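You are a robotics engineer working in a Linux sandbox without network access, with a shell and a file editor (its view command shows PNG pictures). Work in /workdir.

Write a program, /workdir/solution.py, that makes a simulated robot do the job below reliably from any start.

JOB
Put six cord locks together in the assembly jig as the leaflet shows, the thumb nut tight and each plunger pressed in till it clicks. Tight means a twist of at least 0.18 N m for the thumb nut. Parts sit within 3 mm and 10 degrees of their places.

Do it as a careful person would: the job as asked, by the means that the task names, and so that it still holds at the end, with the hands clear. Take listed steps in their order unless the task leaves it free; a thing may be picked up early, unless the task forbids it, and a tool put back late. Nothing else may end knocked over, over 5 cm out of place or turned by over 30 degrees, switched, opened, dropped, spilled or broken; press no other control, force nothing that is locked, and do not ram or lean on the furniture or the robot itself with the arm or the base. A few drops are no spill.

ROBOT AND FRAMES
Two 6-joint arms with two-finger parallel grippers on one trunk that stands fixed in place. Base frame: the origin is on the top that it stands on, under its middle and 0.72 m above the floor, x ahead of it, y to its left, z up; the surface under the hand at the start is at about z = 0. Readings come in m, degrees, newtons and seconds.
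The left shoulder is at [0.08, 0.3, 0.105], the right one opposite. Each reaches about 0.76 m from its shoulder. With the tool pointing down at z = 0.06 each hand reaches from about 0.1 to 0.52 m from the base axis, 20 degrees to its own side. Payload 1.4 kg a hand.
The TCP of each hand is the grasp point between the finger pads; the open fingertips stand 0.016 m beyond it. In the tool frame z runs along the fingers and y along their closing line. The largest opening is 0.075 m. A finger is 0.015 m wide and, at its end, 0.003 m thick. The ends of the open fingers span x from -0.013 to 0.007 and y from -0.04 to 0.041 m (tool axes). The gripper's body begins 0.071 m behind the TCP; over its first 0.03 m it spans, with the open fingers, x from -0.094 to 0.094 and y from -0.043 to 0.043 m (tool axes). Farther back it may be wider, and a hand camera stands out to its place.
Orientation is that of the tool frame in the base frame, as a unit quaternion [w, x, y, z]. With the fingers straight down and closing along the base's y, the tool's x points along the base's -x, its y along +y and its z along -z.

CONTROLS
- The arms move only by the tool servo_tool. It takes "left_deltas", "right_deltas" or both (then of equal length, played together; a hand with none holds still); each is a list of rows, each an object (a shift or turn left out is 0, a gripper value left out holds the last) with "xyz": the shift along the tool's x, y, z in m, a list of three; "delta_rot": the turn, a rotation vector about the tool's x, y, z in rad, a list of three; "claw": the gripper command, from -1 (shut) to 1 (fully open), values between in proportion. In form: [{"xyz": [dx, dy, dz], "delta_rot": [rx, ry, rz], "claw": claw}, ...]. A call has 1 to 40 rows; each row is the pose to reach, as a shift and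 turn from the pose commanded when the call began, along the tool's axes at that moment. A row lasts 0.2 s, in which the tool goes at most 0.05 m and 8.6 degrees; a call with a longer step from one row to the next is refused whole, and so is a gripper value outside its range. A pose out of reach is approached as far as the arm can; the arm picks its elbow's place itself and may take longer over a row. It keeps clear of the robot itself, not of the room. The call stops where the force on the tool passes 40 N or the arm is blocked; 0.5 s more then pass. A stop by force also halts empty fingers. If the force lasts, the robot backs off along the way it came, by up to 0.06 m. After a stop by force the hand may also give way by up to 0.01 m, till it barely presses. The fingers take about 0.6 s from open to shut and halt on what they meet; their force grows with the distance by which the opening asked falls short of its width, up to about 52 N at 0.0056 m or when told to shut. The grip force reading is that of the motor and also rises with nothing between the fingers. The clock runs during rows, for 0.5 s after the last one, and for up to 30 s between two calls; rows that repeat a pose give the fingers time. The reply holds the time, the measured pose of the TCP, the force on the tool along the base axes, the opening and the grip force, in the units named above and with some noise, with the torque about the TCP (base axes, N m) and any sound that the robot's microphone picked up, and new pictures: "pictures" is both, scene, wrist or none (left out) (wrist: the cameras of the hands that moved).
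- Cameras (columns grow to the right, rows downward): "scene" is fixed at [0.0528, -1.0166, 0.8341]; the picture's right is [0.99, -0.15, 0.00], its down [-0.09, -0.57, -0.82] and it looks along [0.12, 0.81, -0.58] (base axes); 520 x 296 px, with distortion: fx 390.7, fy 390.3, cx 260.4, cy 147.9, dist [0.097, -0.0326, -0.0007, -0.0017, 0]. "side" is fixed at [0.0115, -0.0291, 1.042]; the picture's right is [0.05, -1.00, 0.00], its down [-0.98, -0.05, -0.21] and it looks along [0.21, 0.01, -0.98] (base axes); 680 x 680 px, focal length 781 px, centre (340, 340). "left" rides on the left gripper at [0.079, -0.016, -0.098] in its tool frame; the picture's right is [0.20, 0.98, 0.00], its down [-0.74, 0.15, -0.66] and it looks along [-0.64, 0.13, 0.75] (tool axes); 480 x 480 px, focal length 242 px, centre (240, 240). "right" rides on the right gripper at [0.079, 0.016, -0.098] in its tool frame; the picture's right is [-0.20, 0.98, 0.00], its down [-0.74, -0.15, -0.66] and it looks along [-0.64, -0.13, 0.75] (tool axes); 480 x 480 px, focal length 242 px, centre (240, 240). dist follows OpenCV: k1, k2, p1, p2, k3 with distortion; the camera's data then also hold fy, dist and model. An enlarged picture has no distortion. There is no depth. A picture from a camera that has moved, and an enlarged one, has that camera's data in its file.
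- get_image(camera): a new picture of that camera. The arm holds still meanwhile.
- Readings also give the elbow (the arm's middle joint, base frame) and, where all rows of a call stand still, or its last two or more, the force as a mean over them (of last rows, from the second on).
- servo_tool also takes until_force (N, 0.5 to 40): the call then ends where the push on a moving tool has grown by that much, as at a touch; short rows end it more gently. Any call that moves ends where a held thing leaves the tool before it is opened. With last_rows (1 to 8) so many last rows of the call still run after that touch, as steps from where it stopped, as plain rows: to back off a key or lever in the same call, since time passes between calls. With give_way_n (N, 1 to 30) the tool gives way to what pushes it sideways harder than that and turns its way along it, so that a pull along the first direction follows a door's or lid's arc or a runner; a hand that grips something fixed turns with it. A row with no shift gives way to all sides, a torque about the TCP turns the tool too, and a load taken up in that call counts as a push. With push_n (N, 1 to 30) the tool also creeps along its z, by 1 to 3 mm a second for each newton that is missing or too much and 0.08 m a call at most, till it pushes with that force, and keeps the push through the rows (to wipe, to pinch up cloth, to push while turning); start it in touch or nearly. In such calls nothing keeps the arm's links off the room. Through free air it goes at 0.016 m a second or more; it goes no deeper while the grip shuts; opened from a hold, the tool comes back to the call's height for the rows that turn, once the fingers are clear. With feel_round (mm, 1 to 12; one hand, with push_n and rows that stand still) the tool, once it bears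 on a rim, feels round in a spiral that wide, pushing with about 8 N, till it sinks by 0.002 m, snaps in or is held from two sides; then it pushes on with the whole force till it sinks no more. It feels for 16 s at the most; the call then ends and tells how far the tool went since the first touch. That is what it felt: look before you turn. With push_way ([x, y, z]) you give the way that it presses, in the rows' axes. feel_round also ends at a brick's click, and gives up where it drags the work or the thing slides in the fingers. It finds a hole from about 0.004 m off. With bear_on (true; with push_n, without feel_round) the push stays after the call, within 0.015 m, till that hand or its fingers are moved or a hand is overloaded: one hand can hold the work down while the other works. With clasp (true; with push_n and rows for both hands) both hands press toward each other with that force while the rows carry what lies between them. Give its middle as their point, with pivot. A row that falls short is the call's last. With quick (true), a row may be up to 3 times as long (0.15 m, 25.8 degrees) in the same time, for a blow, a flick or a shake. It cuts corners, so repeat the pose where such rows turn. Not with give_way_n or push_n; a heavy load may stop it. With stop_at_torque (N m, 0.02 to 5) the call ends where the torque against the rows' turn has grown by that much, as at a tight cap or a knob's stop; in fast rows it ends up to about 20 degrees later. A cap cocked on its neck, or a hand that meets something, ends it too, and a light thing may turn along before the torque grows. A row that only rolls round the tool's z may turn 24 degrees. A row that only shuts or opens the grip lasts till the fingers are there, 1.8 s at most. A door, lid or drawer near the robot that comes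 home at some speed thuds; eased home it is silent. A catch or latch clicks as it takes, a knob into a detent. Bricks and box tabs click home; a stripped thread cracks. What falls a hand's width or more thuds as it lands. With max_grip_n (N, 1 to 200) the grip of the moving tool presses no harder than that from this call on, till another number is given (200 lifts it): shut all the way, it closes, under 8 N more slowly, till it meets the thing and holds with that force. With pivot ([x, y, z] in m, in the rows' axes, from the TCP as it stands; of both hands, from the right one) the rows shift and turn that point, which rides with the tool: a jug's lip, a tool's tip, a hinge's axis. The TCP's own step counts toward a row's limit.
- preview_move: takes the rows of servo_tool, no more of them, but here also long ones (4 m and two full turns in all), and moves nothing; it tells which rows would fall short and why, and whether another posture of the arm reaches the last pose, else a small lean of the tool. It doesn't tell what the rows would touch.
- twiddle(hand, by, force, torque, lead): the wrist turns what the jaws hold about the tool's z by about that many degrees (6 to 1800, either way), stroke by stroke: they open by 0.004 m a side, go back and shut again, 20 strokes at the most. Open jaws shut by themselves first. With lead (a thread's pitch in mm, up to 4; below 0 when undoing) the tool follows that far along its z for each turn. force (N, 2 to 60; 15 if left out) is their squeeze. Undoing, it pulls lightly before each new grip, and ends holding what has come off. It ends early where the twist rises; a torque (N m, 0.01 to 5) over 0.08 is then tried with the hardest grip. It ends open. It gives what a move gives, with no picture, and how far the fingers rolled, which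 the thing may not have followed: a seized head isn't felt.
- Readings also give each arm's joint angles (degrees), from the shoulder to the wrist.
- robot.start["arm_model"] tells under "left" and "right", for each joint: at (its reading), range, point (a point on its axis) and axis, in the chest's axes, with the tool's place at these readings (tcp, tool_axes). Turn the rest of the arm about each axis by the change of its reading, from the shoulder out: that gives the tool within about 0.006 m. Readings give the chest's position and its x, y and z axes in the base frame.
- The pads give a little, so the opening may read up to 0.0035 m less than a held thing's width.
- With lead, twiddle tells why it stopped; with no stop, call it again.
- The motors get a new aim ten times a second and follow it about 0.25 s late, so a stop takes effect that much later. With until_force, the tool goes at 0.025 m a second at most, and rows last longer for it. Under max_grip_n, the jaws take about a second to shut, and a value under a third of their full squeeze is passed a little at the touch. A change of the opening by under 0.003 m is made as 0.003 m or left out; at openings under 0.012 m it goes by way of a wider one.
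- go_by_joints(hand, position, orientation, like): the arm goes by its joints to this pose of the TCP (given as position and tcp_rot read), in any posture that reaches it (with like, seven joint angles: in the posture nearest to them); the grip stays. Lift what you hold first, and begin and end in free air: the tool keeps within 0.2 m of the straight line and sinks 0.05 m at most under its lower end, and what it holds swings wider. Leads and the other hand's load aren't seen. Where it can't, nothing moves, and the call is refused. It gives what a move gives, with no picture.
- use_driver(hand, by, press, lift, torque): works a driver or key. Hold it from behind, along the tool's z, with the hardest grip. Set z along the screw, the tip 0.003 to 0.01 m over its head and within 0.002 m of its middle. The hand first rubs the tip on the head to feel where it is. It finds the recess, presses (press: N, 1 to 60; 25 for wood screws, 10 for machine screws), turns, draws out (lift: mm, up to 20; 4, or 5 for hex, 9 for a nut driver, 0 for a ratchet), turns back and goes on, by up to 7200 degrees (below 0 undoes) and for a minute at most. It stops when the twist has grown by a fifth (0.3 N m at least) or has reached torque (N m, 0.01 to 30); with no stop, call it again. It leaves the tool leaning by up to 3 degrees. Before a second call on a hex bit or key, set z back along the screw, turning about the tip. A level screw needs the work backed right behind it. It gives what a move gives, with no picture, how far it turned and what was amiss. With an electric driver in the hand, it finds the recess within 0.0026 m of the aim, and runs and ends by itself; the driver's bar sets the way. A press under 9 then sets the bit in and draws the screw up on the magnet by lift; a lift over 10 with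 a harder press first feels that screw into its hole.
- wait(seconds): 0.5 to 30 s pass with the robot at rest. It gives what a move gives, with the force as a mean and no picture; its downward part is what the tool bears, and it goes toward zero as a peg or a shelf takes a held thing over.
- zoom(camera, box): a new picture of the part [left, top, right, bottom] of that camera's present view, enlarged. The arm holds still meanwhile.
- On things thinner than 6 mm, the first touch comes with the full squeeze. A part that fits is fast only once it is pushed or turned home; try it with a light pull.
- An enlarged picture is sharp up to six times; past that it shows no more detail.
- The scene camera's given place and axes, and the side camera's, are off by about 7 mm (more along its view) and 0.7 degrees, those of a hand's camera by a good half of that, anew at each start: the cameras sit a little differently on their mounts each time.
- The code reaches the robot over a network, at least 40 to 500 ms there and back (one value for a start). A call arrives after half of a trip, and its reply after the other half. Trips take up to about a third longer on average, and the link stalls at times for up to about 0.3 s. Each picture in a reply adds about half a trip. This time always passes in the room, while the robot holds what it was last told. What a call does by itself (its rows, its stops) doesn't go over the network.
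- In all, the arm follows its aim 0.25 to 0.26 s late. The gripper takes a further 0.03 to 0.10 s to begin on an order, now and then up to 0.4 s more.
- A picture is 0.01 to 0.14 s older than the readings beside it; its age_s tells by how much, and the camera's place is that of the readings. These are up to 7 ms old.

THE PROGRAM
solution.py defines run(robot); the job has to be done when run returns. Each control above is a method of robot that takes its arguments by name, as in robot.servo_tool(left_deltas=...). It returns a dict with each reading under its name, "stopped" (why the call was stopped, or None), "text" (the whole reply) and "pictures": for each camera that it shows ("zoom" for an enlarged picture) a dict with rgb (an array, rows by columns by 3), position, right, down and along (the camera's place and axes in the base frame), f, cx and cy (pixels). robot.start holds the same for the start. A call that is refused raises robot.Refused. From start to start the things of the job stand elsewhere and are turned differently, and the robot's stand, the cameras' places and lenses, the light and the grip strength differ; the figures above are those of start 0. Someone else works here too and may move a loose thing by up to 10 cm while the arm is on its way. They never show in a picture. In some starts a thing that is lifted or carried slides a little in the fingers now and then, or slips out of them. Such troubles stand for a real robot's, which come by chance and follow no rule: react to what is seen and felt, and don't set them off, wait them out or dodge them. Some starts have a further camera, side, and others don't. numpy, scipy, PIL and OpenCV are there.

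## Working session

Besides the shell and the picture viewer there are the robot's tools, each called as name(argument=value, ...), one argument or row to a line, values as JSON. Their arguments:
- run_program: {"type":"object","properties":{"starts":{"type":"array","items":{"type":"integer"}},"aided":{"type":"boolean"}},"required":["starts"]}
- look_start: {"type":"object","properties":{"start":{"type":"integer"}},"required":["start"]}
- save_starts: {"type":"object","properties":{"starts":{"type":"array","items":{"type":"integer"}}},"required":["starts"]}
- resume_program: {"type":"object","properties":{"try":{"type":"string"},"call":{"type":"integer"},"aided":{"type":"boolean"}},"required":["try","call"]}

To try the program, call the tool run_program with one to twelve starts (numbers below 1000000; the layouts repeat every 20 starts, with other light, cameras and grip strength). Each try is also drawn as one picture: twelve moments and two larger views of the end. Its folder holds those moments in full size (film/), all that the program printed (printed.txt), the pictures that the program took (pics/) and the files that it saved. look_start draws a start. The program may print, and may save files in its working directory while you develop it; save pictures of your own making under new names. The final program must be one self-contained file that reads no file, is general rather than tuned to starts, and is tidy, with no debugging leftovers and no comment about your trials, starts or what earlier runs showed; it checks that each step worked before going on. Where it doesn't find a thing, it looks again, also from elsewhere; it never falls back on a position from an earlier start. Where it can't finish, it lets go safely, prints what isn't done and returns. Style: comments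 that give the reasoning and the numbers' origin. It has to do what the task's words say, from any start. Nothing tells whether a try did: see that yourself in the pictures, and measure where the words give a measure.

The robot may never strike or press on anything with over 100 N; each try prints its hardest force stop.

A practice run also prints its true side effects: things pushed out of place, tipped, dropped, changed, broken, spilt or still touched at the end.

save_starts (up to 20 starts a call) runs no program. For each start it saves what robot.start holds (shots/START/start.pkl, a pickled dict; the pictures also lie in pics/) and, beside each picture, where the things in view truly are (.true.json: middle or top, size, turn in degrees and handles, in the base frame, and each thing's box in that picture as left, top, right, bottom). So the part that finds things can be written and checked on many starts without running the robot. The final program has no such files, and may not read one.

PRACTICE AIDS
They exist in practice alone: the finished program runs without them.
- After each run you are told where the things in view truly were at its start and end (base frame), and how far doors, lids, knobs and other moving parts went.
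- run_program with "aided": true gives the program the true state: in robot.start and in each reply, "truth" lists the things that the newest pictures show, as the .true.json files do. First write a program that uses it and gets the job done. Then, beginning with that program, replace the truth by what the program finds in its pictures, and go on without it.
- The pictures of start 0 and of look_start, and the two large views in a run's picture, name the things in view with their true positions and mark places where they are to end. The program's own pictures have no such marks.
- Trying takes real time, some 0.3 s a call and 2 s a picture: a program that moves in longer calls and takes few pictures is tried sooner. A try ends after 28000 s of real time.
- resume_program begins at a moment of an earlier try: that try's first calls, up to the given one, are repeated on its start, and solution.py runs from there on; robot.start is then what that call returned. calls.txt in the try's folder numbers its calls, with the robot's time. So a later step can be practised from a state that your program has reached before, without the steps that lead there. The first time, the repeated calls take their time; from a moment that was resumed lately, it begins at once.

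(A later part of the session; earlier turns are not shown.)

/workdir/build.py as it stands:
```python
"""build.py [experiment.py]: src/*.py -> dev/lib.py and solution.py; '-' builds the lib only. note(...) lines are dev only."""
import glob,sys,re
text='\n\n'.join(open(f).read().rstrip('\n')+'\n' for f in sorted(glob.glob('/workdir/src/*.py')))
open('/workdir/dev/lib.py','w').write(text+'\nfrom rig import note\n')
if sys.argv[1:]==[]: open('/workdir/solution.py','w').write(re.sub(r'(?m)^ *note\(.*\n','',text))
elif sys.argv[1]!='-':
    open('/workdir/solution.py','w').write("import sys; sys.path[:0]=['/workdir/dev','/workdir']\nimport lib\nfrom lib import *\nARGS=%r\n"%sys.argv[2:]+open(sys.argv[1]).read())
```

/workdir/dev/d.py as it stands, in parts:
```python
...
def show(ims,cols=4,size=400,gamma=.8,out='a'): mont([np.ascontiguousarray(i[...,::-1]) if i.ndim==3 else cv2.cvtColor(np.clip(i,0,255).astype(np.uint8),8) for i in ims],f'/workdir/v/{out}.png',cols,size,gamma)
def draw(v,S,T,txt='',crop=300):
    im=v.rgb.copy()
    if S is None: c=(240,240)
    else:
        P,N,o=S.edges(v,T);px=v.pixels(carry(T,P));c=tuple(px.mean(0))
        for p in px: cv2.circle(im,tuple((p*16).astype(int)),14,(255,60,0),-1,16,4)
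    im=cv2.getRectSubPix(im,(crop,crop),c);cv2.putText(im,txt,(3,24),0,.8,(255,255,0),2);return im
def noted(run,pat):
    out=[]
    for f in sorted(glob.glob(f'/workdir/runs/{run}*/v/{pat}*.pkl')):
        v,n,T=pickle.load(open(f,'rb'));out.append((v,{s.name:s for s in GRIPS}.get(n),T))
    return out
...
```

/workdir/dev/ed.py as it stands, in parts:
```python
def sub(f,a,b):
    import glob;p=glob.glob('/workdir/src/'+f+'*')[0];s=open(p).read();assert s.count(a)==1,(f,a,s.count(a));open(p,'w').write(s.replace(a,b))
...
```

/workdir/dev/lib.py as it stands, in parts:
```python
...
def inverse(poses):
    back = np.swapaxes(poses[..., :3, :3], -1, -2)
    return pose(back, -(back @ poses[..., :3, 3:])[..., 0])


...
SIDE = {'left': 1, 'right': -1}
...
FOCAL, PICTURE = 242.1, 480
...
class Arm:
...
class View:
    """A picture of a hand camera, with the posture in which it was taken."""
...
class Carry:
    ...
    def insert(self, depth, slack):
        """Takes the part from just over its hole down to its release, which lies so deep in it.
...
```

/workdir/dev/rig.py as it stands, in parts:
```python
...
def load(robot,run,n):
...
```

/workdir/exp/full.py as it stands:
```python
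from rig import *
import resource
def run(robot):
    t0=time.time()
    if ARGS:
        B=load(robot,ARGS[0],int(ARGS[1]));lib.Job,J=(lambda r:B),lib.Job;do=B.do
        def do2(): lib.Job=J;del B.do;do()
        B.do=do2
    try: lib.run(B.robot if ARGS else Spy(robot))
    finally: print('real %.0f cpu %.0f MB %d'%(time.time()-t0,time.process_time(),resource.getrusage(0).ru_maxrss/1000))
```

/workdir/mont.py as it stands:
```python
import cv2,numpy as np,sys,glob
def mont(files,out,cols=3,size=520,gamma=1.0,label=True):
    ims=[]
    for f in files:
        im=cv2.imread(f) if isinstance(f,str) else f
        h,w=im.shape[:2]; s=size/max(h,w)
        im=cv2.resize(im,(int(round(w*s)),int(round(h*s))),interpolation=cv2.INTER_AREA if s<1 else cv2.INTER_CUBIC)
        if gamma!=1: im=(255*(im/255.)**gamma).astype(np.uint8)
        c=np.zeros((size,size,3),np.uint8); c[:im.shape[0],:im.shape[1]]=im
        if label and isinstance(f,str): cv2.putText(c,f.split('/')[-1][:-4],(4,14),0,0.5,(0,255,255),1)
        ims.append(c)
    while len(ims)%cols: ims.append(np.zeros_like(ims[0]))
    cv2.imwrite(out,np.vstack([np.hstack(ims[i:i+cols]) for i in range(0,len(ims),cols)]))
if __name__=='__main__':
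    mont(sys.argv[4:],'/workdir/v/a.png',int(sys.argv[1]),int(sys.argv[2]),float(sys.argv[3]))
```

```bash
cd /workdir && cat src/l_hands.py src/m_job.py
```

```text
# ---------------------------------------------------------------------------------------------
# Picking up, carrying, lining up, letting go
# ---------------------------------------------------------------------------------------------

DOUBT = 3       # a hand knows its place to about 1.5 mm sideways and 0.5 mm in height
SQUEEZE = {BALL: 20, BAR: 30, NUT: 20, SPRING: 10, PLUNGER: 25}     # N


def raised(poses, height):
    return shift(height * Z) @ poses


def at_height(place, height):
    return raised(place, height - place[2, 3])


def bounding_balls(shape):
    if shape is BAR:
        return np.vstack([beads([x, -133, -5.5], [x, 133, -5.5], 6.5) for x in (-12.5, 0, 12.5)])
    return np.r_[shape.middle, length(shape.points - shape.middle).max()][None]


class Carry:
    """One hand taking one part from where it lies to where a move lets it go."""

    def __init__(self, bench, part, move):
        self.bench, self.part, self.move = bench, part, move
        self.scene, self.arm, self.shape = bench.scene, move.arm, part.shape
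        self.held = None        # the part's pose in the tool's frame
        self.picked_at = None
        self.offset = np.eye(4)     # what the jig's rims show the hand's reading to be off by

    def opening(self, tool):
        """A gap that shares the room fairly between the part and its neighbours."""
        solids = self.scene.solids([self.part])
        spares = np.arange(3, 13)
        rooms = [self.scene.room(moved(tool, fingers(self.move.width + s)), solids) for s in spares]
        return self.move.width + spares[np.argmax(np.minimum(rooms, spares / 2) + spares / 50)]

    def picture(self, place):
        if self.shape is BAR:
            return self.arm.view()
        return self.arm.close_up(carry(place, self.shape.middle)[0], 42)

    def track(self):
        """Finds the part again below the open hand."""
        view, place = self.picture(self.part.place), self.part.place
        score, place = (1, place) if self.shape is BAR else match(view, self.shape, [place], 7, DOUBT)[0]
        share, place = settled(view, self.shape, place, DOUBT)
        note('track', score, share, origin(place) - origin(self.part.place), view=(view, self.shape, place))
        if score < .42 or share < .3:
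            raise Trouble(f"the {self.shape.name} isn't where it was")
        self.part.place = place

    def home_in(self, height, within):
        """Backlash swallows part of a small move, so the hand looks again after each."""
        for _ in range(4):
            self.track()
            tool = raised(self.part.place @ self.move.grip, height)
            if length((origin(tool) - origin(self.arm.tool))[:2]) < within:
                break
            self.arm.reach(tool)

    def pick(self):
        arm, part, grip = self.arm, self.part, self.move.grip
        self.bench.travel(arm, arm.joints_for(raised(part.place @ grip, HOVER)), self.opening(part.place @ grip))
        self.home_in(HOVER - 4, 1.2)
        arm.reach(raised(part.place @ grip, 2.5), step=8)
        arm.settle(part.place @ grip, .8)
        self.home_in(0, 1.2)
        note('down', origin(arm.tool) - origin(part.place @ grip))
        held = inverse(arm.tool) @ part.place
        arm.set_fingers(0, SQUEEZE[self.shape])
        self.held = shift(Y * (inverse(grip) - held)[1, 3]) @ held      # the fingers centre it
        self.check_hold()
        self.picked_at = arm.tool
        arm.reach(raised(arm.tool, HOVER))
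        self.see_hold()

    def check_hold(self):
        if not -4 < self.arm.gap - self.move.width < 2.5:
            raise Trouble(f"the fingers don't have the {self.shape.name}")

    def see_hold(self):
        """Measures how the part sits in the fingers."""
        self.check_hold()
        view = self.picture(self.arm.tool @ self.held)
        place = view.tool @ self.held
        if self.shape is SPRING:
            # A small lean hardly shows, so another one than before has to match clearly better.
            leans = turn(view.tool[:3, 1], np.array([0, -8, 8, -16, 16, -26, 26]) * DEG, origin(place))
            share, place = max(match(view, SPRING, leans @ place, 4, DOUBT),
                               key=lambda found: found[0] - .25 * tilt_of(inverse(place) @ found[1]))
        else:
            if self.shape is not BAR:
                place = match(view, self.shape, [place], 4, DOUBT)[0][1]
            spread = [1, 3, .01 if self.shape is NUT else 3]
            share, place = refine(view, self.shape, place, spread, DOUBT, view.tool[:3, :3])
        change = inverse(view.tool) @ place @ inverse(self.held)
        note('hold', self.arm.gap, share, carry(inverse(view.tool) @ place - self.held, self.shape.middle)[0], rotation_vector(change) / DEG, view=(view, self.shape, place))
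        if share < .3:
            raise Trouble(f'the {self.shape.name} has slid in the fingers')
        self.held = inverse(view.tool) @ place

    def go_over(self, place):
        load = moved(self.held, bounding_balls(self.shape))
        self.bench.travel(self.arm, self.arm.joints_for(place @ inverse(self.held)), None, load, [self.part])
        self.check_hold()

    def go_beside(self, place):
        """Stops short of the jig, where no dark ball lies behind the part in the picture."""
        stops = shift(np.outer([-45, 45, 0], self.scene.jig[:3, 0])) @ place
        joints = self.arm.joints_for(stops @ inverse(self.held))
        room = arm_room(self.scene, self.scene.solids([self.part]), self.arm, joints, self.arm.gap)
        self.go_over(stops[np.argmax(room.round())])

    @property
    def place(self):
        return self.offset @ self.arm.tool @ self.held

    def tool_for(self, place):
        return inverse(self.offset) @ place @ inverse(self.held)

    def line_up(self, place):
        """Brings the held part to a pose over the jig, going by the jig's rims in the picture."""
        for attempt in range(7):
            self.arm.close_in(self.tool_for(place), max(attempt - 1, 0))
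            self.offset = self.bench.calibration.locate(self.arm.view())
            off = origin(self.place) - origin(place)
            note('line', off, rotation_vector(self.place @ inverse(place)) / DEG)
            if length(off[:2]) < .6 and abs(off[2]) < 2:
                break
        self.check_hold()

    def lower(self, place, press):
        """Goes down to a pose, and aims so much lower. Many small steps shake a part off a rim.
        Returns how far the part stays above that pose."""
        arm = self.arm
        arm.send(arm.joints_for(between(arm.tool, raised(self.tool_for(place), -press), 10)))
        note('lower', origin(self.place) - origin(place), arm.reply[arm.hand + '_contact_force'], arm.reply['stopped'])
        return self.place[2, 3] - place[2, 3]

    def feel_round(self, place):
        arm = self.arm
        arm.servo([{}] * 3, push_n=8, feel_round=2, push_way=(-arm.tool[2, :3]).tolist())
        arm.aim = arm.read
        note('feel', origin(self.place) - origin(place), arm.reply['text'].split('chest axes')[-1].replace('\n', '|'))
        return self.place[2, 3] - place[2, 3]

    def insert(self, depth, slack):
        """Takes the part from just over its hole down to its release, which lies so deep in it.
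        It is in if it stays no more than the slack too high."""
        goal = self.move.release
        for attempt in range(4):
            self.line_up(raised(goal, depth + 3))
            if self.lower(goal, 1.5) < slack or (attempt > 1 and self.feel_round(goal) < slack):
                return
            self.arm.reach(raised(self.arm.tool, HOVER))
            self.see_hold()
        raise Trouble(f"the {self.shape.name} doesn't go in")

    def let_go(self):
        self.part.place, self.held = self.place, None
        self.arm.set_fingers(max(self.opening(self.arm.tool), self.arm.gap + 4))
        self.arm.reach(raised(self.arm.tool, HOVER))

    def set_down(self):
        tool = self.move.release @ self.move.grip
        self.go_over(raised(tool @ self.held, HOVER))
        self.see_hold()
        tool = raised(tool, max(.3 - carry(tool @ self.held, self.shape.points)[:, 2].min(), 0))
        self.arm.reach(raised(tool, 2.5), step=8)
        self.arm.settle(tool, .8)
        self.let_go()

    def give_up(self):
        """Frees the hand. What it has lifted and still holds goes back to where it came from."""
        if self.held is None:
            self.arm.reach(raised(self.arm.tool, HOVER))
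            return
        if self.picked_at is not None and self.arm.gap > 3:
            with suppress(Trouble):
                self.arm.reach(raised(self.arm.tool, HOVER))
                self.go_over(raised(self.picked_at, HOVER) @ self.held)
                self.arm.reach(raised(self.picked_at, 2), step=4)
        self.let_go()
# ---------------------------------------------------------------------------------------------
# The job
# ---------------------------------------------------------------------------------------------

MOUTH = SEAT + COLLAR       # the height of a seated ball's socket
LATCHED = 21.7              # of a clicked plunger's lower end; on its spring it stands 2 mm higher
KNURL = 38                  # fingertips at this height hold the nut all its way down the stud
# Where each kind of part is let go over its place: the yaws that fit, and heights with their costs.
RELEASES = {BALL: ((90, 270), ((SEAT + .5, 0), (SEAT + 3, 2))),
            BAR: ((0, 180), ((BAR_TOP, 0),)),
            NUT: (range(0, 360, 15), ((STUD_TIP - 7, 0),)),
            SPRING: (range(0, 360, 15), ((MOUTH + .5, 0), (MOUTH + 2.5, 2))),
            PLUNGER: ((90, 270), ((MOUTH - 6, 0),))}
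PATIENCE = 30       # so many things may go wrong in one step of the leaflet


class Job(Bench):
    def __init__(self, robot):
        super().__init__(robot)
        self.luck = np.random.default_rng(0)
        self.vacant = {shape: list(places) for shape, places in PLACES.items()}
        self.unfastened = []    # parts that are in place, but not yet tight or clicked in

    def do(self):
        self.persist(lambda: self.scene is None, self.get_bearings, 3)
        for shape, fit, fasten in ((BALL, self.seat_ball, None),
                                   (BAR, self.lay_bar, None),
                                   (NUT, self.start_nut, self.screw_down),
                                   (SPRING, self.drop_spring, None),
                                   (PLUNGER, self.set_plunger, self.press_in)):
            def step():
                if self.unfastened:
                    fasten(self.unfastened[0])
                    self.unfastened.clear()
                elif (part := self.bring(shape, fit)) and fasten:
                    self.unfastened.append(part)
                note('CHECKPOINT', self)

            self.persist(lambda: self.vacant[shape] or self.unfastened, step, PATIENCE)

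    @staticmethod
    def persist(needed, step, patience):
        while needed():
            try:
                step()
            except Trouble as trouble:
                note('TROUBLE', trouble)
                patience -= 1
                if not patience:
                    raise
                print(f'Having another go: {trouble}.')

    def left_to_do(self):
        return ([f"the {part.shape.name} isn't fastened" for part in self.unfastened]
                + [f'{len(places)} x {shape.name} not fitted' for shape, places in self.vacant.items() if places])

    # -- getting parts to the jig --

    def next_part(self, shape):
        if shape in self.missing() and not self.loose(shape):
            self.stains[:] = False
            self.search(self.survey(), origin(self.scene.jig))
        if not self.loose(shape):
            raise Trouble(f"no {shape.name} is to be found")
        return min(self.loose(shape), key=lambda part: 1000 * (part.failures // 2)
                   + min(length(part.middle - origin(arm.tool)) for arm in self.arms))

    def loose(self, shape):
        return [part for part in self.scene.parts if part.shape is shape and not part.fitted]

    def plan(self, part):
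        """The next move toward the nearest vacant place; after failures others count too."""
        jig, (yaws, heights) = self.scene.jig, RELEASES[part.shape]
        strays = [other.middle for other in self.scene.parts if not other.fitted and other is not part]
        places = sorted(self.vacant[part.shape], key=lambda y: length(carry(jig, y * Y)[0] - part.middle)
                        + 1000 * any(length((carry(jig, y * Y)[0] - stray)[:2]) < 18 for stray in strays))
        goals = [(jig @ flat(0, y, yaw * DEG, z), cost)
                 for y in places[:1 + int(part.failures)] for yaw in yaws for z, cost in heights]
        for _ in range(8):
            move = Transfer(self.scene, self.arms, part, goals, self.luck).plan()
            note('move', part.shape.name, part.middle, move.cost, move.arm.hand, move.last, part.place[2, :3])
            self.make_way_for(move.arm)
            ends = move.arm.joints_for(np.array([part.place, move.release]) @ move.grip)
            if all(map(move.arm.allows_posture, ends)):
                return move
        raise Trouble(f"the robot's body is in the way of the {part.shape.name}")

    def bring(self, shape, fit):
        """Makes one move with one part. Returns the part if that has put it in its place."""
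        part, hand = self.next_part(shape), None
        try:
            hand = Carry(self, part, self.plan(part))
            hand.pick()
            if hand.move.last:
                fit(hand)
            else:
                hand.set_down()
        except Trouble:
            part.failures += 1
            if hand:
                with suppress(Trouble):
                    hand.give_up()
                self.find_again(part)
            raise
        if not hand.move.last:
            part.failures += .25    # so that a part isn't handed round for ever
            self.find_again(part)
            if part.failures > 5:
                raise Trouble(f"the {shape.name} won't stay as it is set down")
            return None
        part.fitted = True
        self.vacant[shape].remove(round((inverse(self.scene.jig) @ hand.move.release)[1, 3]))
        return part

    def jig_view(self, arm, point):
        """A close-up of a point on the jig, set right by the jig's rims."""
        correction = self.calibration.locate(arm.view())
        view = arm.close_up(point, 42)
        view.camera = correction @ view.camera
        return view

    def measure(self, arm, shape, place):
        """How far a part in the jig is from a pose (a vector), and how far turned. The jig holds it
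        sideways, so what the picture leaves open is put down to its height."""
        view = self.jig_view(arm, carry(place, shape.middle)[0])
        found = match(view, shape, [place], 5, .3)[0][1]
        share, found = refine(view, shape, found, [10, 10, 20] if shape is BALL else [.01] * 3, .3)
        note('measure', share, origin(found) - origin(place), rotation_vector(found @ inverse(place)) / DEG, view=(view, shape, found))
        if share < .4:
            raise Trouble(f"the {shape.name} isn't to be seen in its place")
        return origin(found) - origin(place), length(rotation_vector(found @ inverse(place)))

    # -- the leaflet's steps --

    def seat_ball(self, hand):
        goal = hand.move.release
        hand.go_over(raised(goal, HOVER))
        hand.see_hold()
        hand.insert(6, 3)
        hand.let_go()
        seated = at_height(goal, SEAT)
        off, turned = self.measure(hand.arm, BALL, seated)
        if length(off) > 2.5 or turned > 9 * DEG:
            raise Trouble("the ball doesn't sit right")
        hand.part.place = seated

    def lay_bar(self, hand):
        goal = hand.move.release
        hand.go_over(raised(goal, 30))
        hand.see_hold()
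        hand.insert(16, 2)
        hand.let_go()
        view = hand.arm.view()
        self.calibration.locate(view)
        share, found = refine(view, BAR, goal, [2, 2, 2], 1)
        note('bar', share, carry(found - goal, np.outer(PINS, Y)).ravel(), view=(view, BAR, found))
        if share < .4 or length(carry(found - goal, np.outer(PINS, Y))).max() > 4:
            raise Trouble("the keeper bar isn't down on its pins")
        hand.part.place = goal

    def start_nut(self, hand):
        hand.go_over(raised(hand.move.release, HOVER))
        hand.see_hold()
        hand.insert(7, 3)
        hand.let_go()
        hand.part.place = hand.move.release

    def drop_spring(self, hand):
        goal = hand.move.release
        hand.go_over(raised(goal, HOVER))
        hand.see_hold()
        hand.insert(4.5, 2.2)
        hand.let_go()
        view = self.jig_view(self.look(origin(goal), steep=True).arm, origin(goal))
        note('socket', view=(view, BALL, self.scene.jig @ flat(0, (inverse(self.scene.jig) @ goal)[1, 3], 90 * DEG, SEAT)))
        hand.part.place = at_height(goal, SEAT)

    def set_plunger(self, hand):
        goal = hand.move.release
        hand.go_beside(raised(goal, HOVER))
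        hand.see_hold()
        hand.go_over(raised(goal, HOVER))
        hand.insert(6, 3)
        hand.let_go()
        if length(self.measure(hand.arm, HEAD, goal)[0]) > 4:
            raise Trouble("the plunger isn't in its socket")
        hand.part.place = goal

    def stroke(self, arm, nut):
        """Postures round the stud, clockwise from above, as far as the wrist and the room allow."""
        joints = arm.joints_for(self.scene.jig @ flat(0, 0, np.arange(0, 360, 7.5) * DEG, KNURL + TIP) @ TOOL_DOWN)
        joints = joints[np.argsort(-joints[:, 5])]
        room = arm_room(self.scene, self.scene.solids([nut]), arm, joints, 36)
        blocked = (joint_room(joints) < 5 * DEG) | (room < 12)
        return max(np.split(joints, np.flatnonzero(blocked)), key=len)[1:]

    def screw_down(self, nut):
        """Runs the nut down with a light grip, which slips once it seats, and then tightens it."""
        arm = max(self.arms, key=lambda arm: len(self.stroke(arm, nut)) - length(origin(arm.tool) - nut.middle) / 50)
        stroke = self.stroke(arm, nut)

        def grip_anew(squeeze):
            arm.set_fingers(36)
            arm.follow(stroke[abs(stroke[:, 5] - arm.joints[5]).argmin()::-1])
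            arm.settle(arm.tool_at(stroke[0]), .8)
            arm.set_fingers(0, squeeze)
            if not 22 < arm.gap < 28:
                raise Trouble("the thumb nut isn't on its stud")

        def runs_freely():
            grip_anew(10)
            for piece in np.array_split(stroke[1:], 2):
                arm.send(piece, stop_at_torque=.12)
                note('stroke', arm.reply[arm.hand + '_wrist_torque'][2], arm.reply['stopped'])
                if arm.reply['stopped']:
                    return False
            return True

        def tightens():
            """The reading holds up to 0.12 N m of the joint's friction, so 0.38 leaves a margin over 0.18."""
            grip_anew(45)
            twists = []
            for joints in np.linspace(stroke[0], stroke[8], 25)[1:]:
                arm.send(joints[None])
                twists.append(arm.reply[arm.hand + '_wrist_torque'][2])
                note('tight', arm.joints[5] / DEG, twists[-1])
                if sum(twists[-2:]) / 2 > .38:
                    return True
            return False

        self.travel(arm, arm.joints_for(raised(arm.tool_at(stroke[0]), HOVER)), 36, without=[nut])
        arm.reach(arm.tool_at(stroke[0]))
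        try:
            if not any(not runs_freely() and tightens() for _ in range(16)):
                raise Trouble("the thumb nut doesn't get tight")
        finally:
            arm.set_fingers(36)
            arm.reach(raised(arm.tool, HOVER))
        nut.place = at_height(nut.place, BAR_TOP)
        if self.measure(arm, NUT, nut.place)[0][2] > 3:
            raise Trouble("the thumb nut isn't down on the bar")

    def press_in(self, plunger):
        """Presses on a plunger with the shut fingertips, a little harder each time, till it clicks."""
        top = carry(plunger.place, PLUNGER_LENGTH * Z)[0]
        tools = flat(*top[:2], yaw_of(self.scene.jig) + np.array([90, 270]) * DEG, top[2] + TIP) @ TOOL_DOWN
        solids = self.scene.solids([plunger])
        _, arm, tool = min(((cost + abs(arm.joints_for(tool) - arm.joints).max(), arm, tool) for arm in self.arms
                            for tool, cost in zip(tools, hand_cost(self.scene, solids, arm, tools, np.zeros(2)))
                            if np.isfinite(cost)), key=lambda choice: choice[0])
        self.travel(arm, arm.joints_for(raised(tool, 12)))
        arm.set_fingers(0, 20)
        tool = inverse(self.calibration.locate(arm.view())) @ tool
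        arm.settle(raised(tool, 4), 1)
        clicked = False
        for depth in range(3, 22, 2):
            # Under load the wrist gives way toward the camera, so the aim leans the other way.
            arm.send(arm.joints_for(tool @ shift([-.4 * depth, 0, depth]))[None])
            clicked = re.search('heard:.*(snap|click)', arm.reply['text'])
            note('press', depth, (inverse(tool) @ arm.tool)[:3, 3], arm.reply[arm.hand + '_contact_force'], bool(clicked))
            if clicked or arm.reply['stopped']:
                break
        arm.reach(raised(tool, 12), 30)
        self.measure(arm, HEAD, at_height(plunger.place, LATCHED))
        if not clicked:
            raise Trouble("the plunger hasn't clicked")


def run(robot):
    job = Job(robot)
    try:
        job.do()
        print('All six cord locks are put together.')
    except Trouble as trouble:
        print(f"Stopped: {trouble}. Not done: {', '.join(job.left_to_do())}.")
    for arm in job.arms:
        with suppress(Trouble):
            job.park(arm)
```

```bash
cd /workdir && cat dev/ed.py dev/d.py && python3 - <<'E'
import sys; sys.path.insert(0,'dev')
from ed import sub
sub('d_',"[78.5, -16.2 * s, -98.5])","CAMERA_PLACES[hand])")
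sub('d_',"FOCAL, PICTURE = 242.1, 480\n","FOCAL, PICTURE = 242.1, 480\nCAMERA_PLACES = {'left': [78.6, -16.6, -97.7], 'right': [78.45, 15.95, -99.3]}    # as the pictures give them\n")
E
python3 build.py exp/full.py && python3 -c "
import sys; sys.path[:0]=['dev']
import lib,pickle,numpy as np
from lib import *
for s in (0,3,7,12,1000):
    st=pickle.load(open(f'shots/{s}/start.pkl','rb'))
    class R: start=st
    for h in SIDE:
        a=Arm(R,h); v=View(a,st['pictures'][h]); print(s,h,(inverse(a.tool)@v.tool)[:3,3].round(2))
"
```

```text
def sub(f,a,b):
    import glob;p=glob.glob('/workdir/src/'+f+'*')[0];s=open(p).read();assert s.count(a)==1,(f,a,s.count(a));open(p,'w').write(s.replace(a,b))
def cut(f,a,b,new):
    import glob;p=glob.glob('/workdir/src/'+f+'*')[0];s=open(p).read();i=s.index(a);j=s.index(b,i) if b else len(s);open(p,'w').write(s[:i]+new+s[j:])
import sys,pickle,glob,time; sys.path[:0]=['/workdir/dev','/workdir']
import lib
from lib import *
from mont import mont
np.set_printoptions(precision=2,suppress=True,linewidth=190)
def survey(n): return pickle.load(open(sorted(glob.glob(f'/workdir/runs/*_start{n}/d.pkl'))[-1],'rb'))
def show(ims,cols=4,size=400,gamma=.8,out='a'): mont([np.ascontiguousarray(i[...,::-1]) if i.ndim==3 else cv2.cvtColor(np.clip(i,0,255).astype(np.uint8),8) for i in ims],f'/workdir/v/{out}.png',cols,size,gamma)
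def draw(v,S,T,txt='',crop=300):
    im=v.rgb.copy()
    if S is None: c=(240,240)
    else:
        P,N,o=S.edges(v,T);px=v.pixels(carry(T,P));c=tuple(px.mean(0))
        for p in px: cv2.circle(im,tuple((p*16).astype(int)),14,(255,60,0),-1,16,4)
    im=cv2.getRectSubPix(im,(crop,crop),c);cv2.putText(im,txt,(3,24),0,.8,(255,255,0),2);return im
def noted(run,pat):
    out=[]
    for f in sorted(glob.glob(f'/workdir/runs/{run}*/v/{pat}*.pkl')):
        v,n,T=pickle.load(open(f,'rb'));out.append((v,{s.name:s for s in GRIPS}.get(n),T))
    return out
def replies(run):
    import re,ast
    out={}
    for l in open(glob.glob(f'/workdir/runs/{run}*/replies.txt')[0]):
        n=int(l.split()[0]);d={'call':l.split(' || ')[0],'extra':[]}
        for f in l.split(' || ',1)[1].strip().split(' | '):
            k,_,v=f.partition(': ')
            try: d[k]=np.array(ast.literal_eval(v))
            except Exception: d['extra'].append(f)
        out[n]=d
    return out
def read(d,h):
    w,x,y,z=d[h+'_tcp_rot'];return pose(Rotation.from_quat([x,y,z,w]).as_matrix(),d[h+'_position']*1000)
SURVEYS=sorted(glob.glob('/workdir/runs/*/s.pkl'))
def cal(f):
    B,views,tips=pickle.load(open(f,'rb'));B.calibration=Calibration(B.arms,views,tips);return B,B.calibration,tips
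def overlay(C,v):
    im=v.rgb.copy()
    for (n,size),P,c in zip(FIXTURES.items(),C.fixtures.values(),[(255,0,0),(0,0,255),(255,0,255)]):
        W=carry(P,top_rim(*size)[0]);W=W[v.scale(W)<20]
        for p in v.pixels(W): cv2.circle(im,tuple((np.clip(p,-99,999)*16).astype(int)),24,c,-1,16,4)
    return im
0 left [-0.12 -0.19  0.02]
0 right [ 0.05 -0.22  0.18]
3 left [-0.32 -0.15 -0.2 ]
3 right [ 0.2   0.16 -0.06]
7 left [0.04 0.05 0.12]
7 right [-0.25 -0.21  0.19]
12 left [ 0.23 -0.02  0.03]
12 right [ 0.09  0.02 -0.15]
1000 left [ 0.07 -0.3   0.2 ]
1000 right [0.29 0.05 0.21]
```

View /workdir/start0/pics/000_side.png

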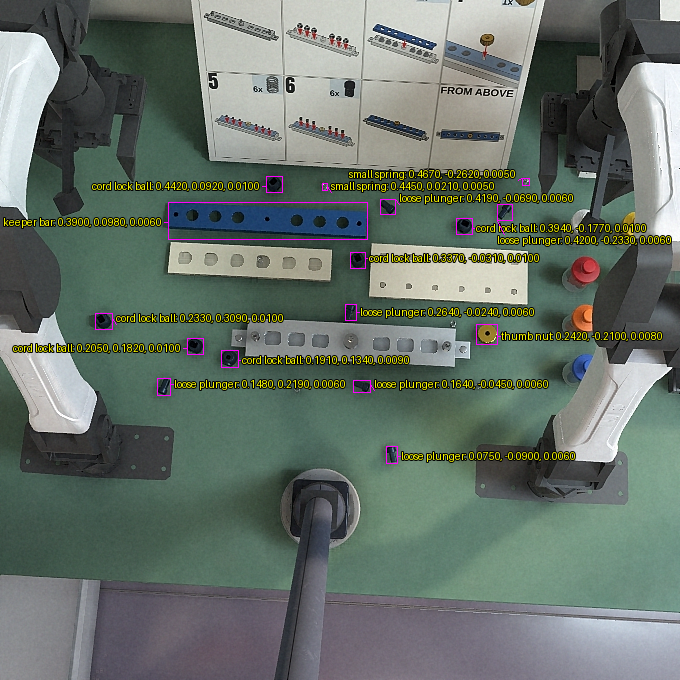

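run_program(
  starts=[201,202],
  aided=true,
)

```text
start 201: the program crashed; ended at 1073 s after 543 calls; force stops 0; side effects: none; picture: runs/030_start201/film.png
truly, at the start (base frame, m): keeper bar middle [0.389, 0.211, 0.006], turned -93.0 degrees; cord lock ball middle [0.259, 0.164, 0.01], turned 113.0 degrees; small spring middle [0.34, 0.144, 0.005], turned 58.0 degrees; cord lock ball middle [0.229, 0.436, 0.01], turned -37.0 degrees; cord lock ball middle [0.419, -0.084, 0.01], turned 97.0 degrees; cord lock ball middle [0.201, 0.306, 0.01], turned -63.0 degrees; cord lock ball middle [0.414, 0.012, 0.01], turned -132.0 degrees; small spring middle [0.447, 0.176, 0.005], turned 165.0 degrees; cord lock ball middle [0.409, -0.031, 0.01], turned -67.0 degrees; thumb nut middle [0.232, -0.116, 0.008], turned -80.0 degrees; loose plunger middle [0.317, -0.202, 0.006], turned 110.0 degrees; loose plunger middle [0.44, -0.144, 0.006], turned 19.0 degrees; loose plunger middle [0.129, 0.041, 0.006], turned -63.0 degrees; loose plunger middle [0.306, 0.084, 0.006], turned -178.0 degrees; loose plunger middle [0.449, -0.211, 0.006], turned -87.0 degrees; loose plunger middle [0.152, -0.141, 0.006], turned 11.0 degrees
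truly, at the end (base frame, m): keeper bar middle [0.389, 0.211, 0.006], turned -93.0 degrees; cord lock ball middle [0.259, 0.164, 0.01], turned 113.0 degrees; cord lock ball middle [0.229, 0.436, 0.01], turned -37.0 degrees; cord lock ball middle [0.419, -0.084, 0.01], turned 97.0 degrees; cord lock ball middle [0.201, 0.306, 0.01], turned -63.0 degrees; cord lock ball middle [0.454, -0.029, 0.01], turned -129.0 degrees; small spring middle [0.447, 0.176, 0.005], turned 165.0 degrees; cord lock ball middle [0.409, -0.031, 0.01], turned -67.0 degrees; thumb nut middle [0.232, -0.116, 0.008], turned -80.0 degrees; loose plunger middle [0.317, -0.202, 0.006], turned 110.0 degrees; loose plunger middle [0.44, -0.144, 0.006], turned 19.0 degrees; loose plunger middle [0.129, 0.041, 0.006], turned -63.0 degrees; loose plunger middle [0.306, 0.084, 0.006], turned -178.0 degrees; loose plunger middle [0.449, -0.211, 0.006], turned -87.0 degrees; loose plunger middle [0.152, -0.141, 0.006], turned 11.0 degrees; plunger board middle [0.328, -0.062, 0.004], turned -90.0 degrees
real 730 cpu 139 MB 447
Traceback (most recent call last):
  File "solution.py", line 13, in run
    try: lib.run(B.robot if ARGS else Spy(robot))
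         ~~~~~~~^^^^^^^^^^^^^^^^^^^^^^^^^^^^^^^^^
  File "/workdir/dev/lib.py", line 2048, in run
    job.do()
    ~~~~~~^^
  File "/workdir/dev/lib.py", line 1801, in do
    self.persist(lambda: self.scene is None, self.get_bearings, 3)
    ~~~~~~~~~~~~^^^^^^^^^^^^^^^^^^^^^^^^^^^^^^^^^^^^^^^^^^^^^^^^^^
  File "/workdir/dev/lib.py", line 1821, in persist
    step()
    ~~~~^^
  File "/workdir/dev/lib.py", line 1501, in get_bearings
    self.search(views, origin(self.arms[1].tool))
    ~~~~~~~~~~~^^^^^^^^^^^^^^^^^^^^^^^^^^^^^^^^^^
  File "/workdir/dev/lib.py", line 1578, in search
    self.inspect_all(sorted(spots, key=lambda spot: length(spot - near)))
    ~~~~~~~~~~~~~~~~^^^^^^^^^^^^^^^^^^^^^^^^^^^^^^^^^^^^^^^^^^^^^^^^^^^^^
  File "/workdir/dev/lib.py", line 1542, in inspect_all
    self.inspect(spot)
    ~~~~~~~~~~~~^^^^^^
  File "/workdir/dev/lib.py", line 1523, in inspect
    view = self.look(np.r_[point[:2], floor + 7])
  File "/workdir/dev/lib.py", line 1512, in look
    self.travel(arm, joints, WIDEST)
    ~~~~~~~~~~~^^^^^^^^^^^^^^^^^^^^^
  File "/workdir/dev/lib.py", line 1468, in travel
    arm.follow(plan_way(self.scene, self.scene.solids(without), arm, joints, arm.gap, load), gap)
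    ~~~~~~~~~~^^^^^^^^^^^^^^^^^^^^^^^^^^^^^^^^^^^^^^^^^^^^^^^^^^^^^^^^^^^^^^^^^^^^^^^^^^^^^^^^^^^
  File "/workdir/dev/lib.py", line 322, in follow
    self.send(piece, **(dict(options, gap=gap) if piece is pieces[-1] else {}))
    ~~~~~~~~~^^^^^^^^^^^^^^^^^^^^^^^^^^^^^^^^^^^^^^^^^^^^^^^^^^^^^^^^^^^^^^^^^^
  File "/workdir/dev/lib.py", line 300, in send
    self.servo(rows, **options)
    ~~~~~~~~~~^^^^^^^^^^^^^^^^^
  File "/workdir/dev/lib.py", line 291, in servo
    self.note(self.robot.servo_tool(**{self.hand + '_deltas': rows}, **options))
              ~~~~~~~~~~~~~~~~~~~~~^^^^^^^^^^^^^^^^^^^^^^^^^^^^^^^^^^^^^^^^^^^^
  File "/workdir/dev/rig.py", line 10, in f
    if time.time()-T0>CAP[0]: raise SystemError('time cap')
                              ^^^^^^^^^^^^^^^^^^^^^^^^^^^^^
SystemError: time cap

start 202: the program crashed; ended at 624 s after 441 calls; force stops 0; side effects: none; picture: runs/030_start202/film.png
truly, at the start (base frame, m): keeper bar middle [0.462, 0.114, 0.006], turned -96.0 degrees; cord lock ball middle [0.331, 0.308, 0.01], turned -6.0 degrees; small spring middle [0.499, -0.184, 0.005], turned 24.0 degrees; cord lock ball middle [0.419, 0.317, 0.01], turned -26.0 degrees; cord lock ball middle [0.225, 0.009, 0.01], turned -60.0 degrees; cord lock ball middle [0.312, -0.071, 0.01], turned -101.0 degrees; small spring middle [0.208, -0.094, 0.005], turned -77.0 degrees; cord lock ball middle [0.177, 0.234, 0.01], turned -104.0 degrees; small spring middle [0.479, -0.088, 0.005], turned 140.0 degrees; cord lock ball middle [0.22, 0.128, 0.01], turned -86.0 degrees; small spring middle [0.433, -0.046, 0.005], turned 15.0 degrees; thumb nut middle [0.129, -0.107, 0.008], turned 111.0 degrees; loose plunger middle [0.335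, 0.027, 0.006], turned 1.0 degrees; loose plunger middle [0.259, -0.225, 0.006], turned 145.0 degrees; loose plunger middle [0.127, -0.168, 0.006], turned -128.0 degrees; loose plunger middle [0.212, -0.032, 0.006], turned -7.0 degrees
truly, at the end (base frame, m): keeper bar middle [0.27, 0.023, 0.024], turned 90.0 degrees; cord lock ball middle [0.27, 0.128, 0.019], turned -91.0 degrees; small spring middle [0.499, -0.184, 0.005], turned 24.0 degrees; cord lock ball middle [0.27, -0.05, 0.019], turned -90.0 degrees; small spring middle [0.3, 0.109, 0.005], turned 84.0 degrees; cord lock ball middle [0.27, -0.018, 0.019], turned -90.0 degrees; cord lock ball middle [0.27, -0.082, 0.019], turned -90.0 degrees; small spring middle [0.208, -0.094, 0.005], turned -77.0 degrees; cord lock ball middle [0.27, 0.064, 0.019], turned -90.0 degrees; small spring middle [0.479, -0.088, 0.005], turned 140.0 degrees; cord lock ball middle [0.27, 0.096, 0.019], turned -90.0 degrees; small spring middle [0.433, -0.046, 0.005], turned 15.0 degrees; thumb nut middle [0.278, 0.049, 0.041], turned 139.0 degrees; loose plunger middle [0.335, 0.027, 0.006], turned 1.0 degrees; loose plunger middle [0.259, -0.225, 0.006], turned 145.0 degrees; loose plunger middle [0.127, -0.168, 0.006], turned -128.0 degrees
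g another go: the thumb nut isn't on its stud.
Having another go: the thumb nut isn't on its stud.
Having another go: the thumb nut isn't on its stud.
Having another go: the thumb nut isn't on its stud.
Having another go: the thumb nut isn't on its stud.
Having another go: the thumb nut isn't on its stud.
Having another go: the thumb nut isn't on its stud.
Having another go: the thumb nut isn't on its stud.
real 472 cpu 73 MB 431
Traceback (most recent call last):
  File "solution.py", line 13, in run
    try: lib.run(B.robot if ARGS else Spy(robot))
         ~~~~~~~^^^^^^^^^^^^^^^^^^^^^^^^^^^^^^^^^
  File "/workdir/dev/lib.py", line 2048, in run
    job.do()
    ~~~~~~^^
  File "/workdir/dev/lib.py", line 1815, in do
    self.persist(lambda: self.vacant[shape] or self.unfastened, step, PATIENCE)
    ~~~~~~~~~~~~^^^^^^^^^^^^^^^^^^^^^^^^^^^^^^^^^^^^^^^^^^^^^^^^^^^^^^^^^^^^^^^
  File "/workdir/dev/lib.py", line 1821, in persist
    step()
    ~~~~^^
  File "/workdir/dev/lib.py", line 1809, in step
    fasten(self.unfastened[0])
    ~~~~~~^^^^^^^^^^^^^^^^^^^^
  File "/workdir/dev/lib.py", line 2007, in screw_down
    self.travel(arm, arm.joints_for(raised(arm.tool_at(stroke[0]), HOVER)), 36, without=[nut])
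    ~~~~~~~~~~~^^^^^^^^^^^^^^^^^^^^^^^^^^^^^^^^^^^^^^^^^^^^^^^^^^^^^^^^^^^^^^^^^^^^^^^^^^^^^^^
  File "/workdir/dev/lib.py", line 1468, in travel
    arm.follow(plan_way(self.scene, self.scene.solids(without), arm, joints, arm.gap, load), gap)
    ~~~~~~~~~~^^^^^^^^^^^^^^^^^^^^^^^^^^^^^^^^^^^^^^^^^^^^^^^^^^^^^^^^^^^^^^^^^^^^^^^^^^^^^^^^^^^
  File "/workdir/dev/lib.py", line 322, in follow
    self.send(piece, **(dict(options, gap=gap) if piece is pieces[-1] else {}))
    ~~~~~~~~~^^^^^^^^^^^^^^^^^^^^^^^^^^^^^^^^^^^^^^^^^^^^^^^^^^^^^^^^^^^^^^^^^^
  File "/workdir/dev/lib.py", line 300, in send
    self.servo(rows, **options)
    ~~~~~~~~~~^^^^^^^^^^^^^^^^^
  File "/workdir/dev/lib.py", line 291, in servo
    self.note(self.robot.servo_tool(**{self.hand + '_deltas': rows}, **options))
              ~~~~~~~~~~~~~~~~~~~~~^^^^^^^^^^^^^^^^^^^^^^^^^^^^^^^^^^^^^^^^^^^^
  File "/workdir/dev/rig.py", line 10, in f
    if time.time()-T0>CAP[0]: raise SystemError('time cap')
                              ^^^^^^^^^^^^^^^^^^^^^^^^^^^^^
SystemError: time cap
```

```bash
cd /workdir && grep -v "None$" runs/030_start201/log.txt | cut -c1-150 | head -40; grep -c "None$" runs/030_start201/log.txt; echo; cut -c1-170 runs/030_start202/log.txt | grep -v inspect | awk '$1>250' | head -90
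```

```text
62 fixtures 0 [0.24 0.36 0.44]
62 sides 0.07 [430 137  74 507 192 135  34 119 350  48 130 251]
108 inspect [  87. -170.    0.] 0.00 ('spring', array([  88.04, -168.48,    5.  ]), np.float64(0.0))
110 inspect [ 130. -139.    0.] 0.00 ('plunger', array([ 135.66, -138.  ,    6.05]), np.float64(84.0))
112 inspect [ 214. -113.    0.] 0.00 ('thumb nut', array([ 214.48, -113.89,    8.  ]), np.float64(0.0))
114 inspect [252. -55.   0.] 0.00 ('spring', array([249.21, -53.1 ,   5.  ]), np.float64(0.0))
116 inspect [391. -32.   0.] 0.00 ('ball', array([391.78, -28.74,  10.2 ]), np.float64(0.0))
117 inspect [426. -51.   0.] 0.00 ('spring', array([428.05, -49.69,   5.  ]), np.float64(0.0))
119 inspect [397. -80.   0.] 0.00 ('ball', array([401.46, -81.98,  10.2 ]), np.float64(0.0))
121 inspect [ 418. -144.    0.] 0.00 ('plunger', array([ 423.53, -142.05,    6.05]), np.float64(84.0))
123 inspect [ 431. -205.    0.] 0.00 ('plunger', array([ 431.46, -209.72,    6.05]), np.float64(83.0))
135 inspect [110.  47.   0.] 0.00 ('plunger', array([111.17,  43.37,   6.05]), np.float64(84.0))
138 inspect [238. 169.   0.] 0.00 ('ball', array([242.14, 166.52,  10.2 ]), np.float64(0.0))
140 inspect [322. 146.   0.] 0.00 ('spring', array([323.74, 147.2 ,   5.  ]), np.float64(0.0))
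142 inspect [292.  86.   0.] 0.00 ('plunger', array([288.34,  85.44,   6.05]), np.float64(84.0))
147 inspect [185. 307.   0.] 0.00 ('ball', array([184.17, 308.82,  10.2 ]), np.float64(0.0))
150 inspect [209. 445.   0.] 0.00 ('ball', array([212.15, 440.6 ,  10.2 ]), np.float64(0.0))
297 inspect [ 301. -199.    0.] 0.00 ('plunger', array([ 298.73, -200.05,    5.83]), np.float64(79.0))
301 inspect [119.  83.   0.] 0.00 ('spring', array([116.68,  84.06,   5.  ]), np.float64(0.0))
303 inspect [432. 175.   0.] 0.00 ('spring', array([429.3 , 177.72,   5.  ]), np.float64(0.0))
202

251 line [-0.42  0.36 -0.36] [ 0.06  0.16 -0.05]
252 lower [-0.27 -0.02  0.37] [-2.6, -2.7, 2.9] None
256 measure 0.82 [-0.32  0.28  1.46] [ 0.34 -1.31 -1.08]
256 ck 67
256 move ball [312.98 -58.95  10.2 ] 9.17 right True [-0. -0.  1.]
258 track 0.88 0.90 [-0.22 -0.03 -0.01]
261 track 0.81 0.92 [-1.08  0.98  0.04]
261 down [ 0.66 -1.    0.02]
264 hold 17.30 0.95 [-0.31 -0.13 -0.03] [-0.25  0.57  0.45]
266 hold 17.30 0.97 [ 0.02 -0.07  0.  ] [ 0.53  0.22 -0.73]
268 line [-0.76 -1.74 -0.77] [-0.32  0.2   0.13]
270 line [ 0.45 -0.07  0.26] [-0.07 -0.04 -0.21]
271 lower [ 0.28 -0.19 -0.68] [1.7, 1.6, 3.5] None
275 measure 0.84 [0.15 0.06 0.59] [ 0.35 -0.72 -0.2 ]
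275 ck 68
275 move ball [166.73 241.27  10.2 ] 9.04 left True [-0.  0.  1.]
280 track 0.88 0.91 [-0.19 -0.55  0.02]
285 track 0.85 0.85 [ 0.23 -0.45  0.02]
285 down [-0.    0.47  0.19]
289 hold 17.30 0.93 [0.26 0.17 0.08] [ 0.46  0.93 -0.06]
292 hold 17.30 0.93 [-0.05  0.07 -0.02] [-0.55 -0.22  0.27]
294 line [-0.54 -0.93 -0.04] [ 0.05 -0.03  0.05]
296 line [-0.17 -0.07 -0.08] [0.23 0.03 0.04]
297 lower [ 0.15  0.62 -0.4 ] [0.4, -1.2, 1.7] None
301 measure 0.88 [ 0.2   0.35 -1.09] [-0.08 -0.66 -0.24]
301 ck 70
301 move ball [406.23 333.33  10.2 ] 3.93 left True [-0. -0.  1.]
303 track 0.87 0.96 [ 0.32 -0.24  0.03]
305 track 0.87 0.89 [-0.15 -0.71  0.  ]
308 track 0.81 0.89 [-0.3   0.21 -0.03]
308 down [-0.07 -0.38 -0.13]
311 hold 17.30 1.00 [-0.71  0.15 -0.06] [ 0.04  0.6  -0.33]
314 hold 17.30 0.96 [-0.05  0.03 -0.  ] [-0.23 -0.4   0.16]
316 line [-1.77 -0.12  1.86] [-0.11 -0.08 -0.37]
318 line [ 0.03  0.51 -1.57] [ 0.23  0.19 -0.03]
319 lower [-0.77 -0.16 -0.09] [2.3, -4.5, 4.6] None
323 measure 0.97 [ 0.38  0.16 -0.59] [-0.87 -0.45 -0.8 ]
323 ck 71
323 move keeper bar [454.7  130.26   5.5 ] 3.58 left True [0. 0. 1.]
326 track 1 1.00 [ 1.57  0.92 -0.34]
328 track 1 1.00 [-0.13 -0.28 -0.06]
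334 track 1 1.00 [-0.37 -0.75  0.38]
334 down [ 0.79  0.83 -0.28]
337 hold 35.90 1.00 [0.61 0.03 0.56] [ 0.45  0.13 -0.07]
340 hold 35.90 0.99 [-0.13  0.25  0.3 ] [ 0.63  0.05 -0.07]
342 line [-0.05  0.42  1.38] [-0.11  0.28  0.11]
343 lower [ 0.43  0.51 -0.39] [1.7, -3.8, 4.5] None
346 bar 1.00 [-0.12  0.38  0.29 -0.04  0.38 -0.1 ]
346 ck 72
346 move thumb nut [ 130.11 -100.3     8.  ] 3.30 left True [-0. -0.  1.]
350 track 0.95 0.36 [-0.35 -1.41 -0.08]
353 track 0.97 0.45 [1.07 0.2  0.08]
353 down [-0.76  0.22 -0.41]
356 hold 24.80 0.55 [-0.54  0.28 -0.04] [-0.94 -2.91 -0.  ]
359 hold 24.80 0.61 [-0.04 -0.02 -0.  ] [-1.76  2.18 -0.  ]
361 line [-0.3   0.11  1.29] [ 0.72 -0.31 -0.35]
362 lower [-0.26  2.59  2.23] [-1.5, 1.0, 6.3] None
364 ck 72
373 TROUBLE the thumb nut isn't on its stud
380 TROUBLE the thumb nut isn't on its stud
388 TROUBLE the thumb nut isn't on its stud
398 TROUBLE the thumb nut isn't on its stud
406 TROUBLE the thumb nut isn't on its stud
413 TROUBLE the thumb nut isn't on its stud
420 TROUBLE the thumb nut isn't on its stud
427 TROUBLE the thumb nut isn't on its stud
434 TROUBLE the thumb nut isn't on its stud
441 TROUBLE the thumb nut isn't on its stud
```

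```bash
cd /workdir && awk '$1<175' runs/030_start201/log.txt | grep "None$" | cut -c1-60 | tr '\n' ';'; ls runs/030_start202/v | tail -8; ls runs/030_start202/pics | tail -5; python3 - <<'E'
import sys; sys.path.insert(0,'dev')
from d import *
ims=[]
for v,S,T in noted('030_start202','035'): ims+=[draw(v,S,T,crop=480)]
for f in sorted(glob.glob('runs/030_start202/pics/*.png'))[-1:]: ims.append(cv2.imread(f)[...,::-1])
for v,S,T in noted('030_start202','0346'): ims+=[draw(v,S,T,crop=480)]
show(ims,3,480)
E
```

```text
64 inspect [ 245. -366.    0.] 0.00 None;65 inspect [ 253. -359.    0.] 0.00 None;66 inspect [ 234. -359.    0.] 0.00 None;67 inspect [ 235. -370.    0.] 0.00 None;68 inspect [ 251. -378.    0.] 0.00 None;69 inspect [ 305. -365.    0.] 0.00 None;70 inspect [ 303. -377.    0.] 0.00 None;71 inspect [ 317. -363.    0.] 0.00 None;74 inspect [ 334. -363.    0.] 0.00 None;76 inspect [ 324. -293.    0.] 0.00 None;77 inspect [ 318. -283.    0.] 0.00 None;78 inspect [ 306. -285.    0.] 0.00 None;79 inspect [ 301. -298.    0.] 0.00 None;81 inspect [ 163. -363.    0.] 0.00 None;82 inspect [ 171. -357.    0.] 0.00 None;83 inspect [ 167. -409.    0.] 0.00 None;84 inspect [ 177. -410.    0.] 0.00 None;85 inspect [ 161. -419.    0.] 0.00 None;86 inspect [ 164. -396.    0.] 0.00 None;87 inspect [ 163. -383.    0.] 0.00 None;88 inspect [ 165. -373.    0.] 0.00 None;92 inspect [  16. -388.    0.] 0.00 None;93 inspect [  16. -357.    0.] 0.00 None;100 inspect [  16. -237.    0.] 0.00 None;101 inspect [  17. -250.    0.] 0.00 None;102 inspect [  17. -219.    0.] 0.00 None;103 inspect [  13. -228.    0.] 0.00 None;104 inspect [  16. -205.    0.] 0.00 None;126 inspect [ 246. -540.    0.] 0.00 None;127 inspect [ 236. -543.    0.] 0.00 None;128 inspect [ 254. -532.    0.] 0.00 None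;130 inspect [ 166. -541.    0.] 0.00 None;144 inspect [396.  16.   0.] 0.00 None;166 inspect [ 16. 255.   0.] 0.00 None;167 inspect [ 16. 224.   0.] 0.00 None;168 inspect [ 13. 233.   0.] 0.00 None;169 inspect [ 16. 210.   0.] 0.00 None;172 inspect [292.36 119.56   0.  ] 5 None;174 inspect [292.43 155.56   0.  ] 5 None;0350_track.jpg
0350_track.pkl
0353_track.jpg
0353_track.pkl
0356_hold.jpg
0356_hold.pkl
0359_hold.jpg
0359_hold.pkl
398_zoom.png
401_zoom.json
401_zoom.png
403_left.json
403_left.png
```

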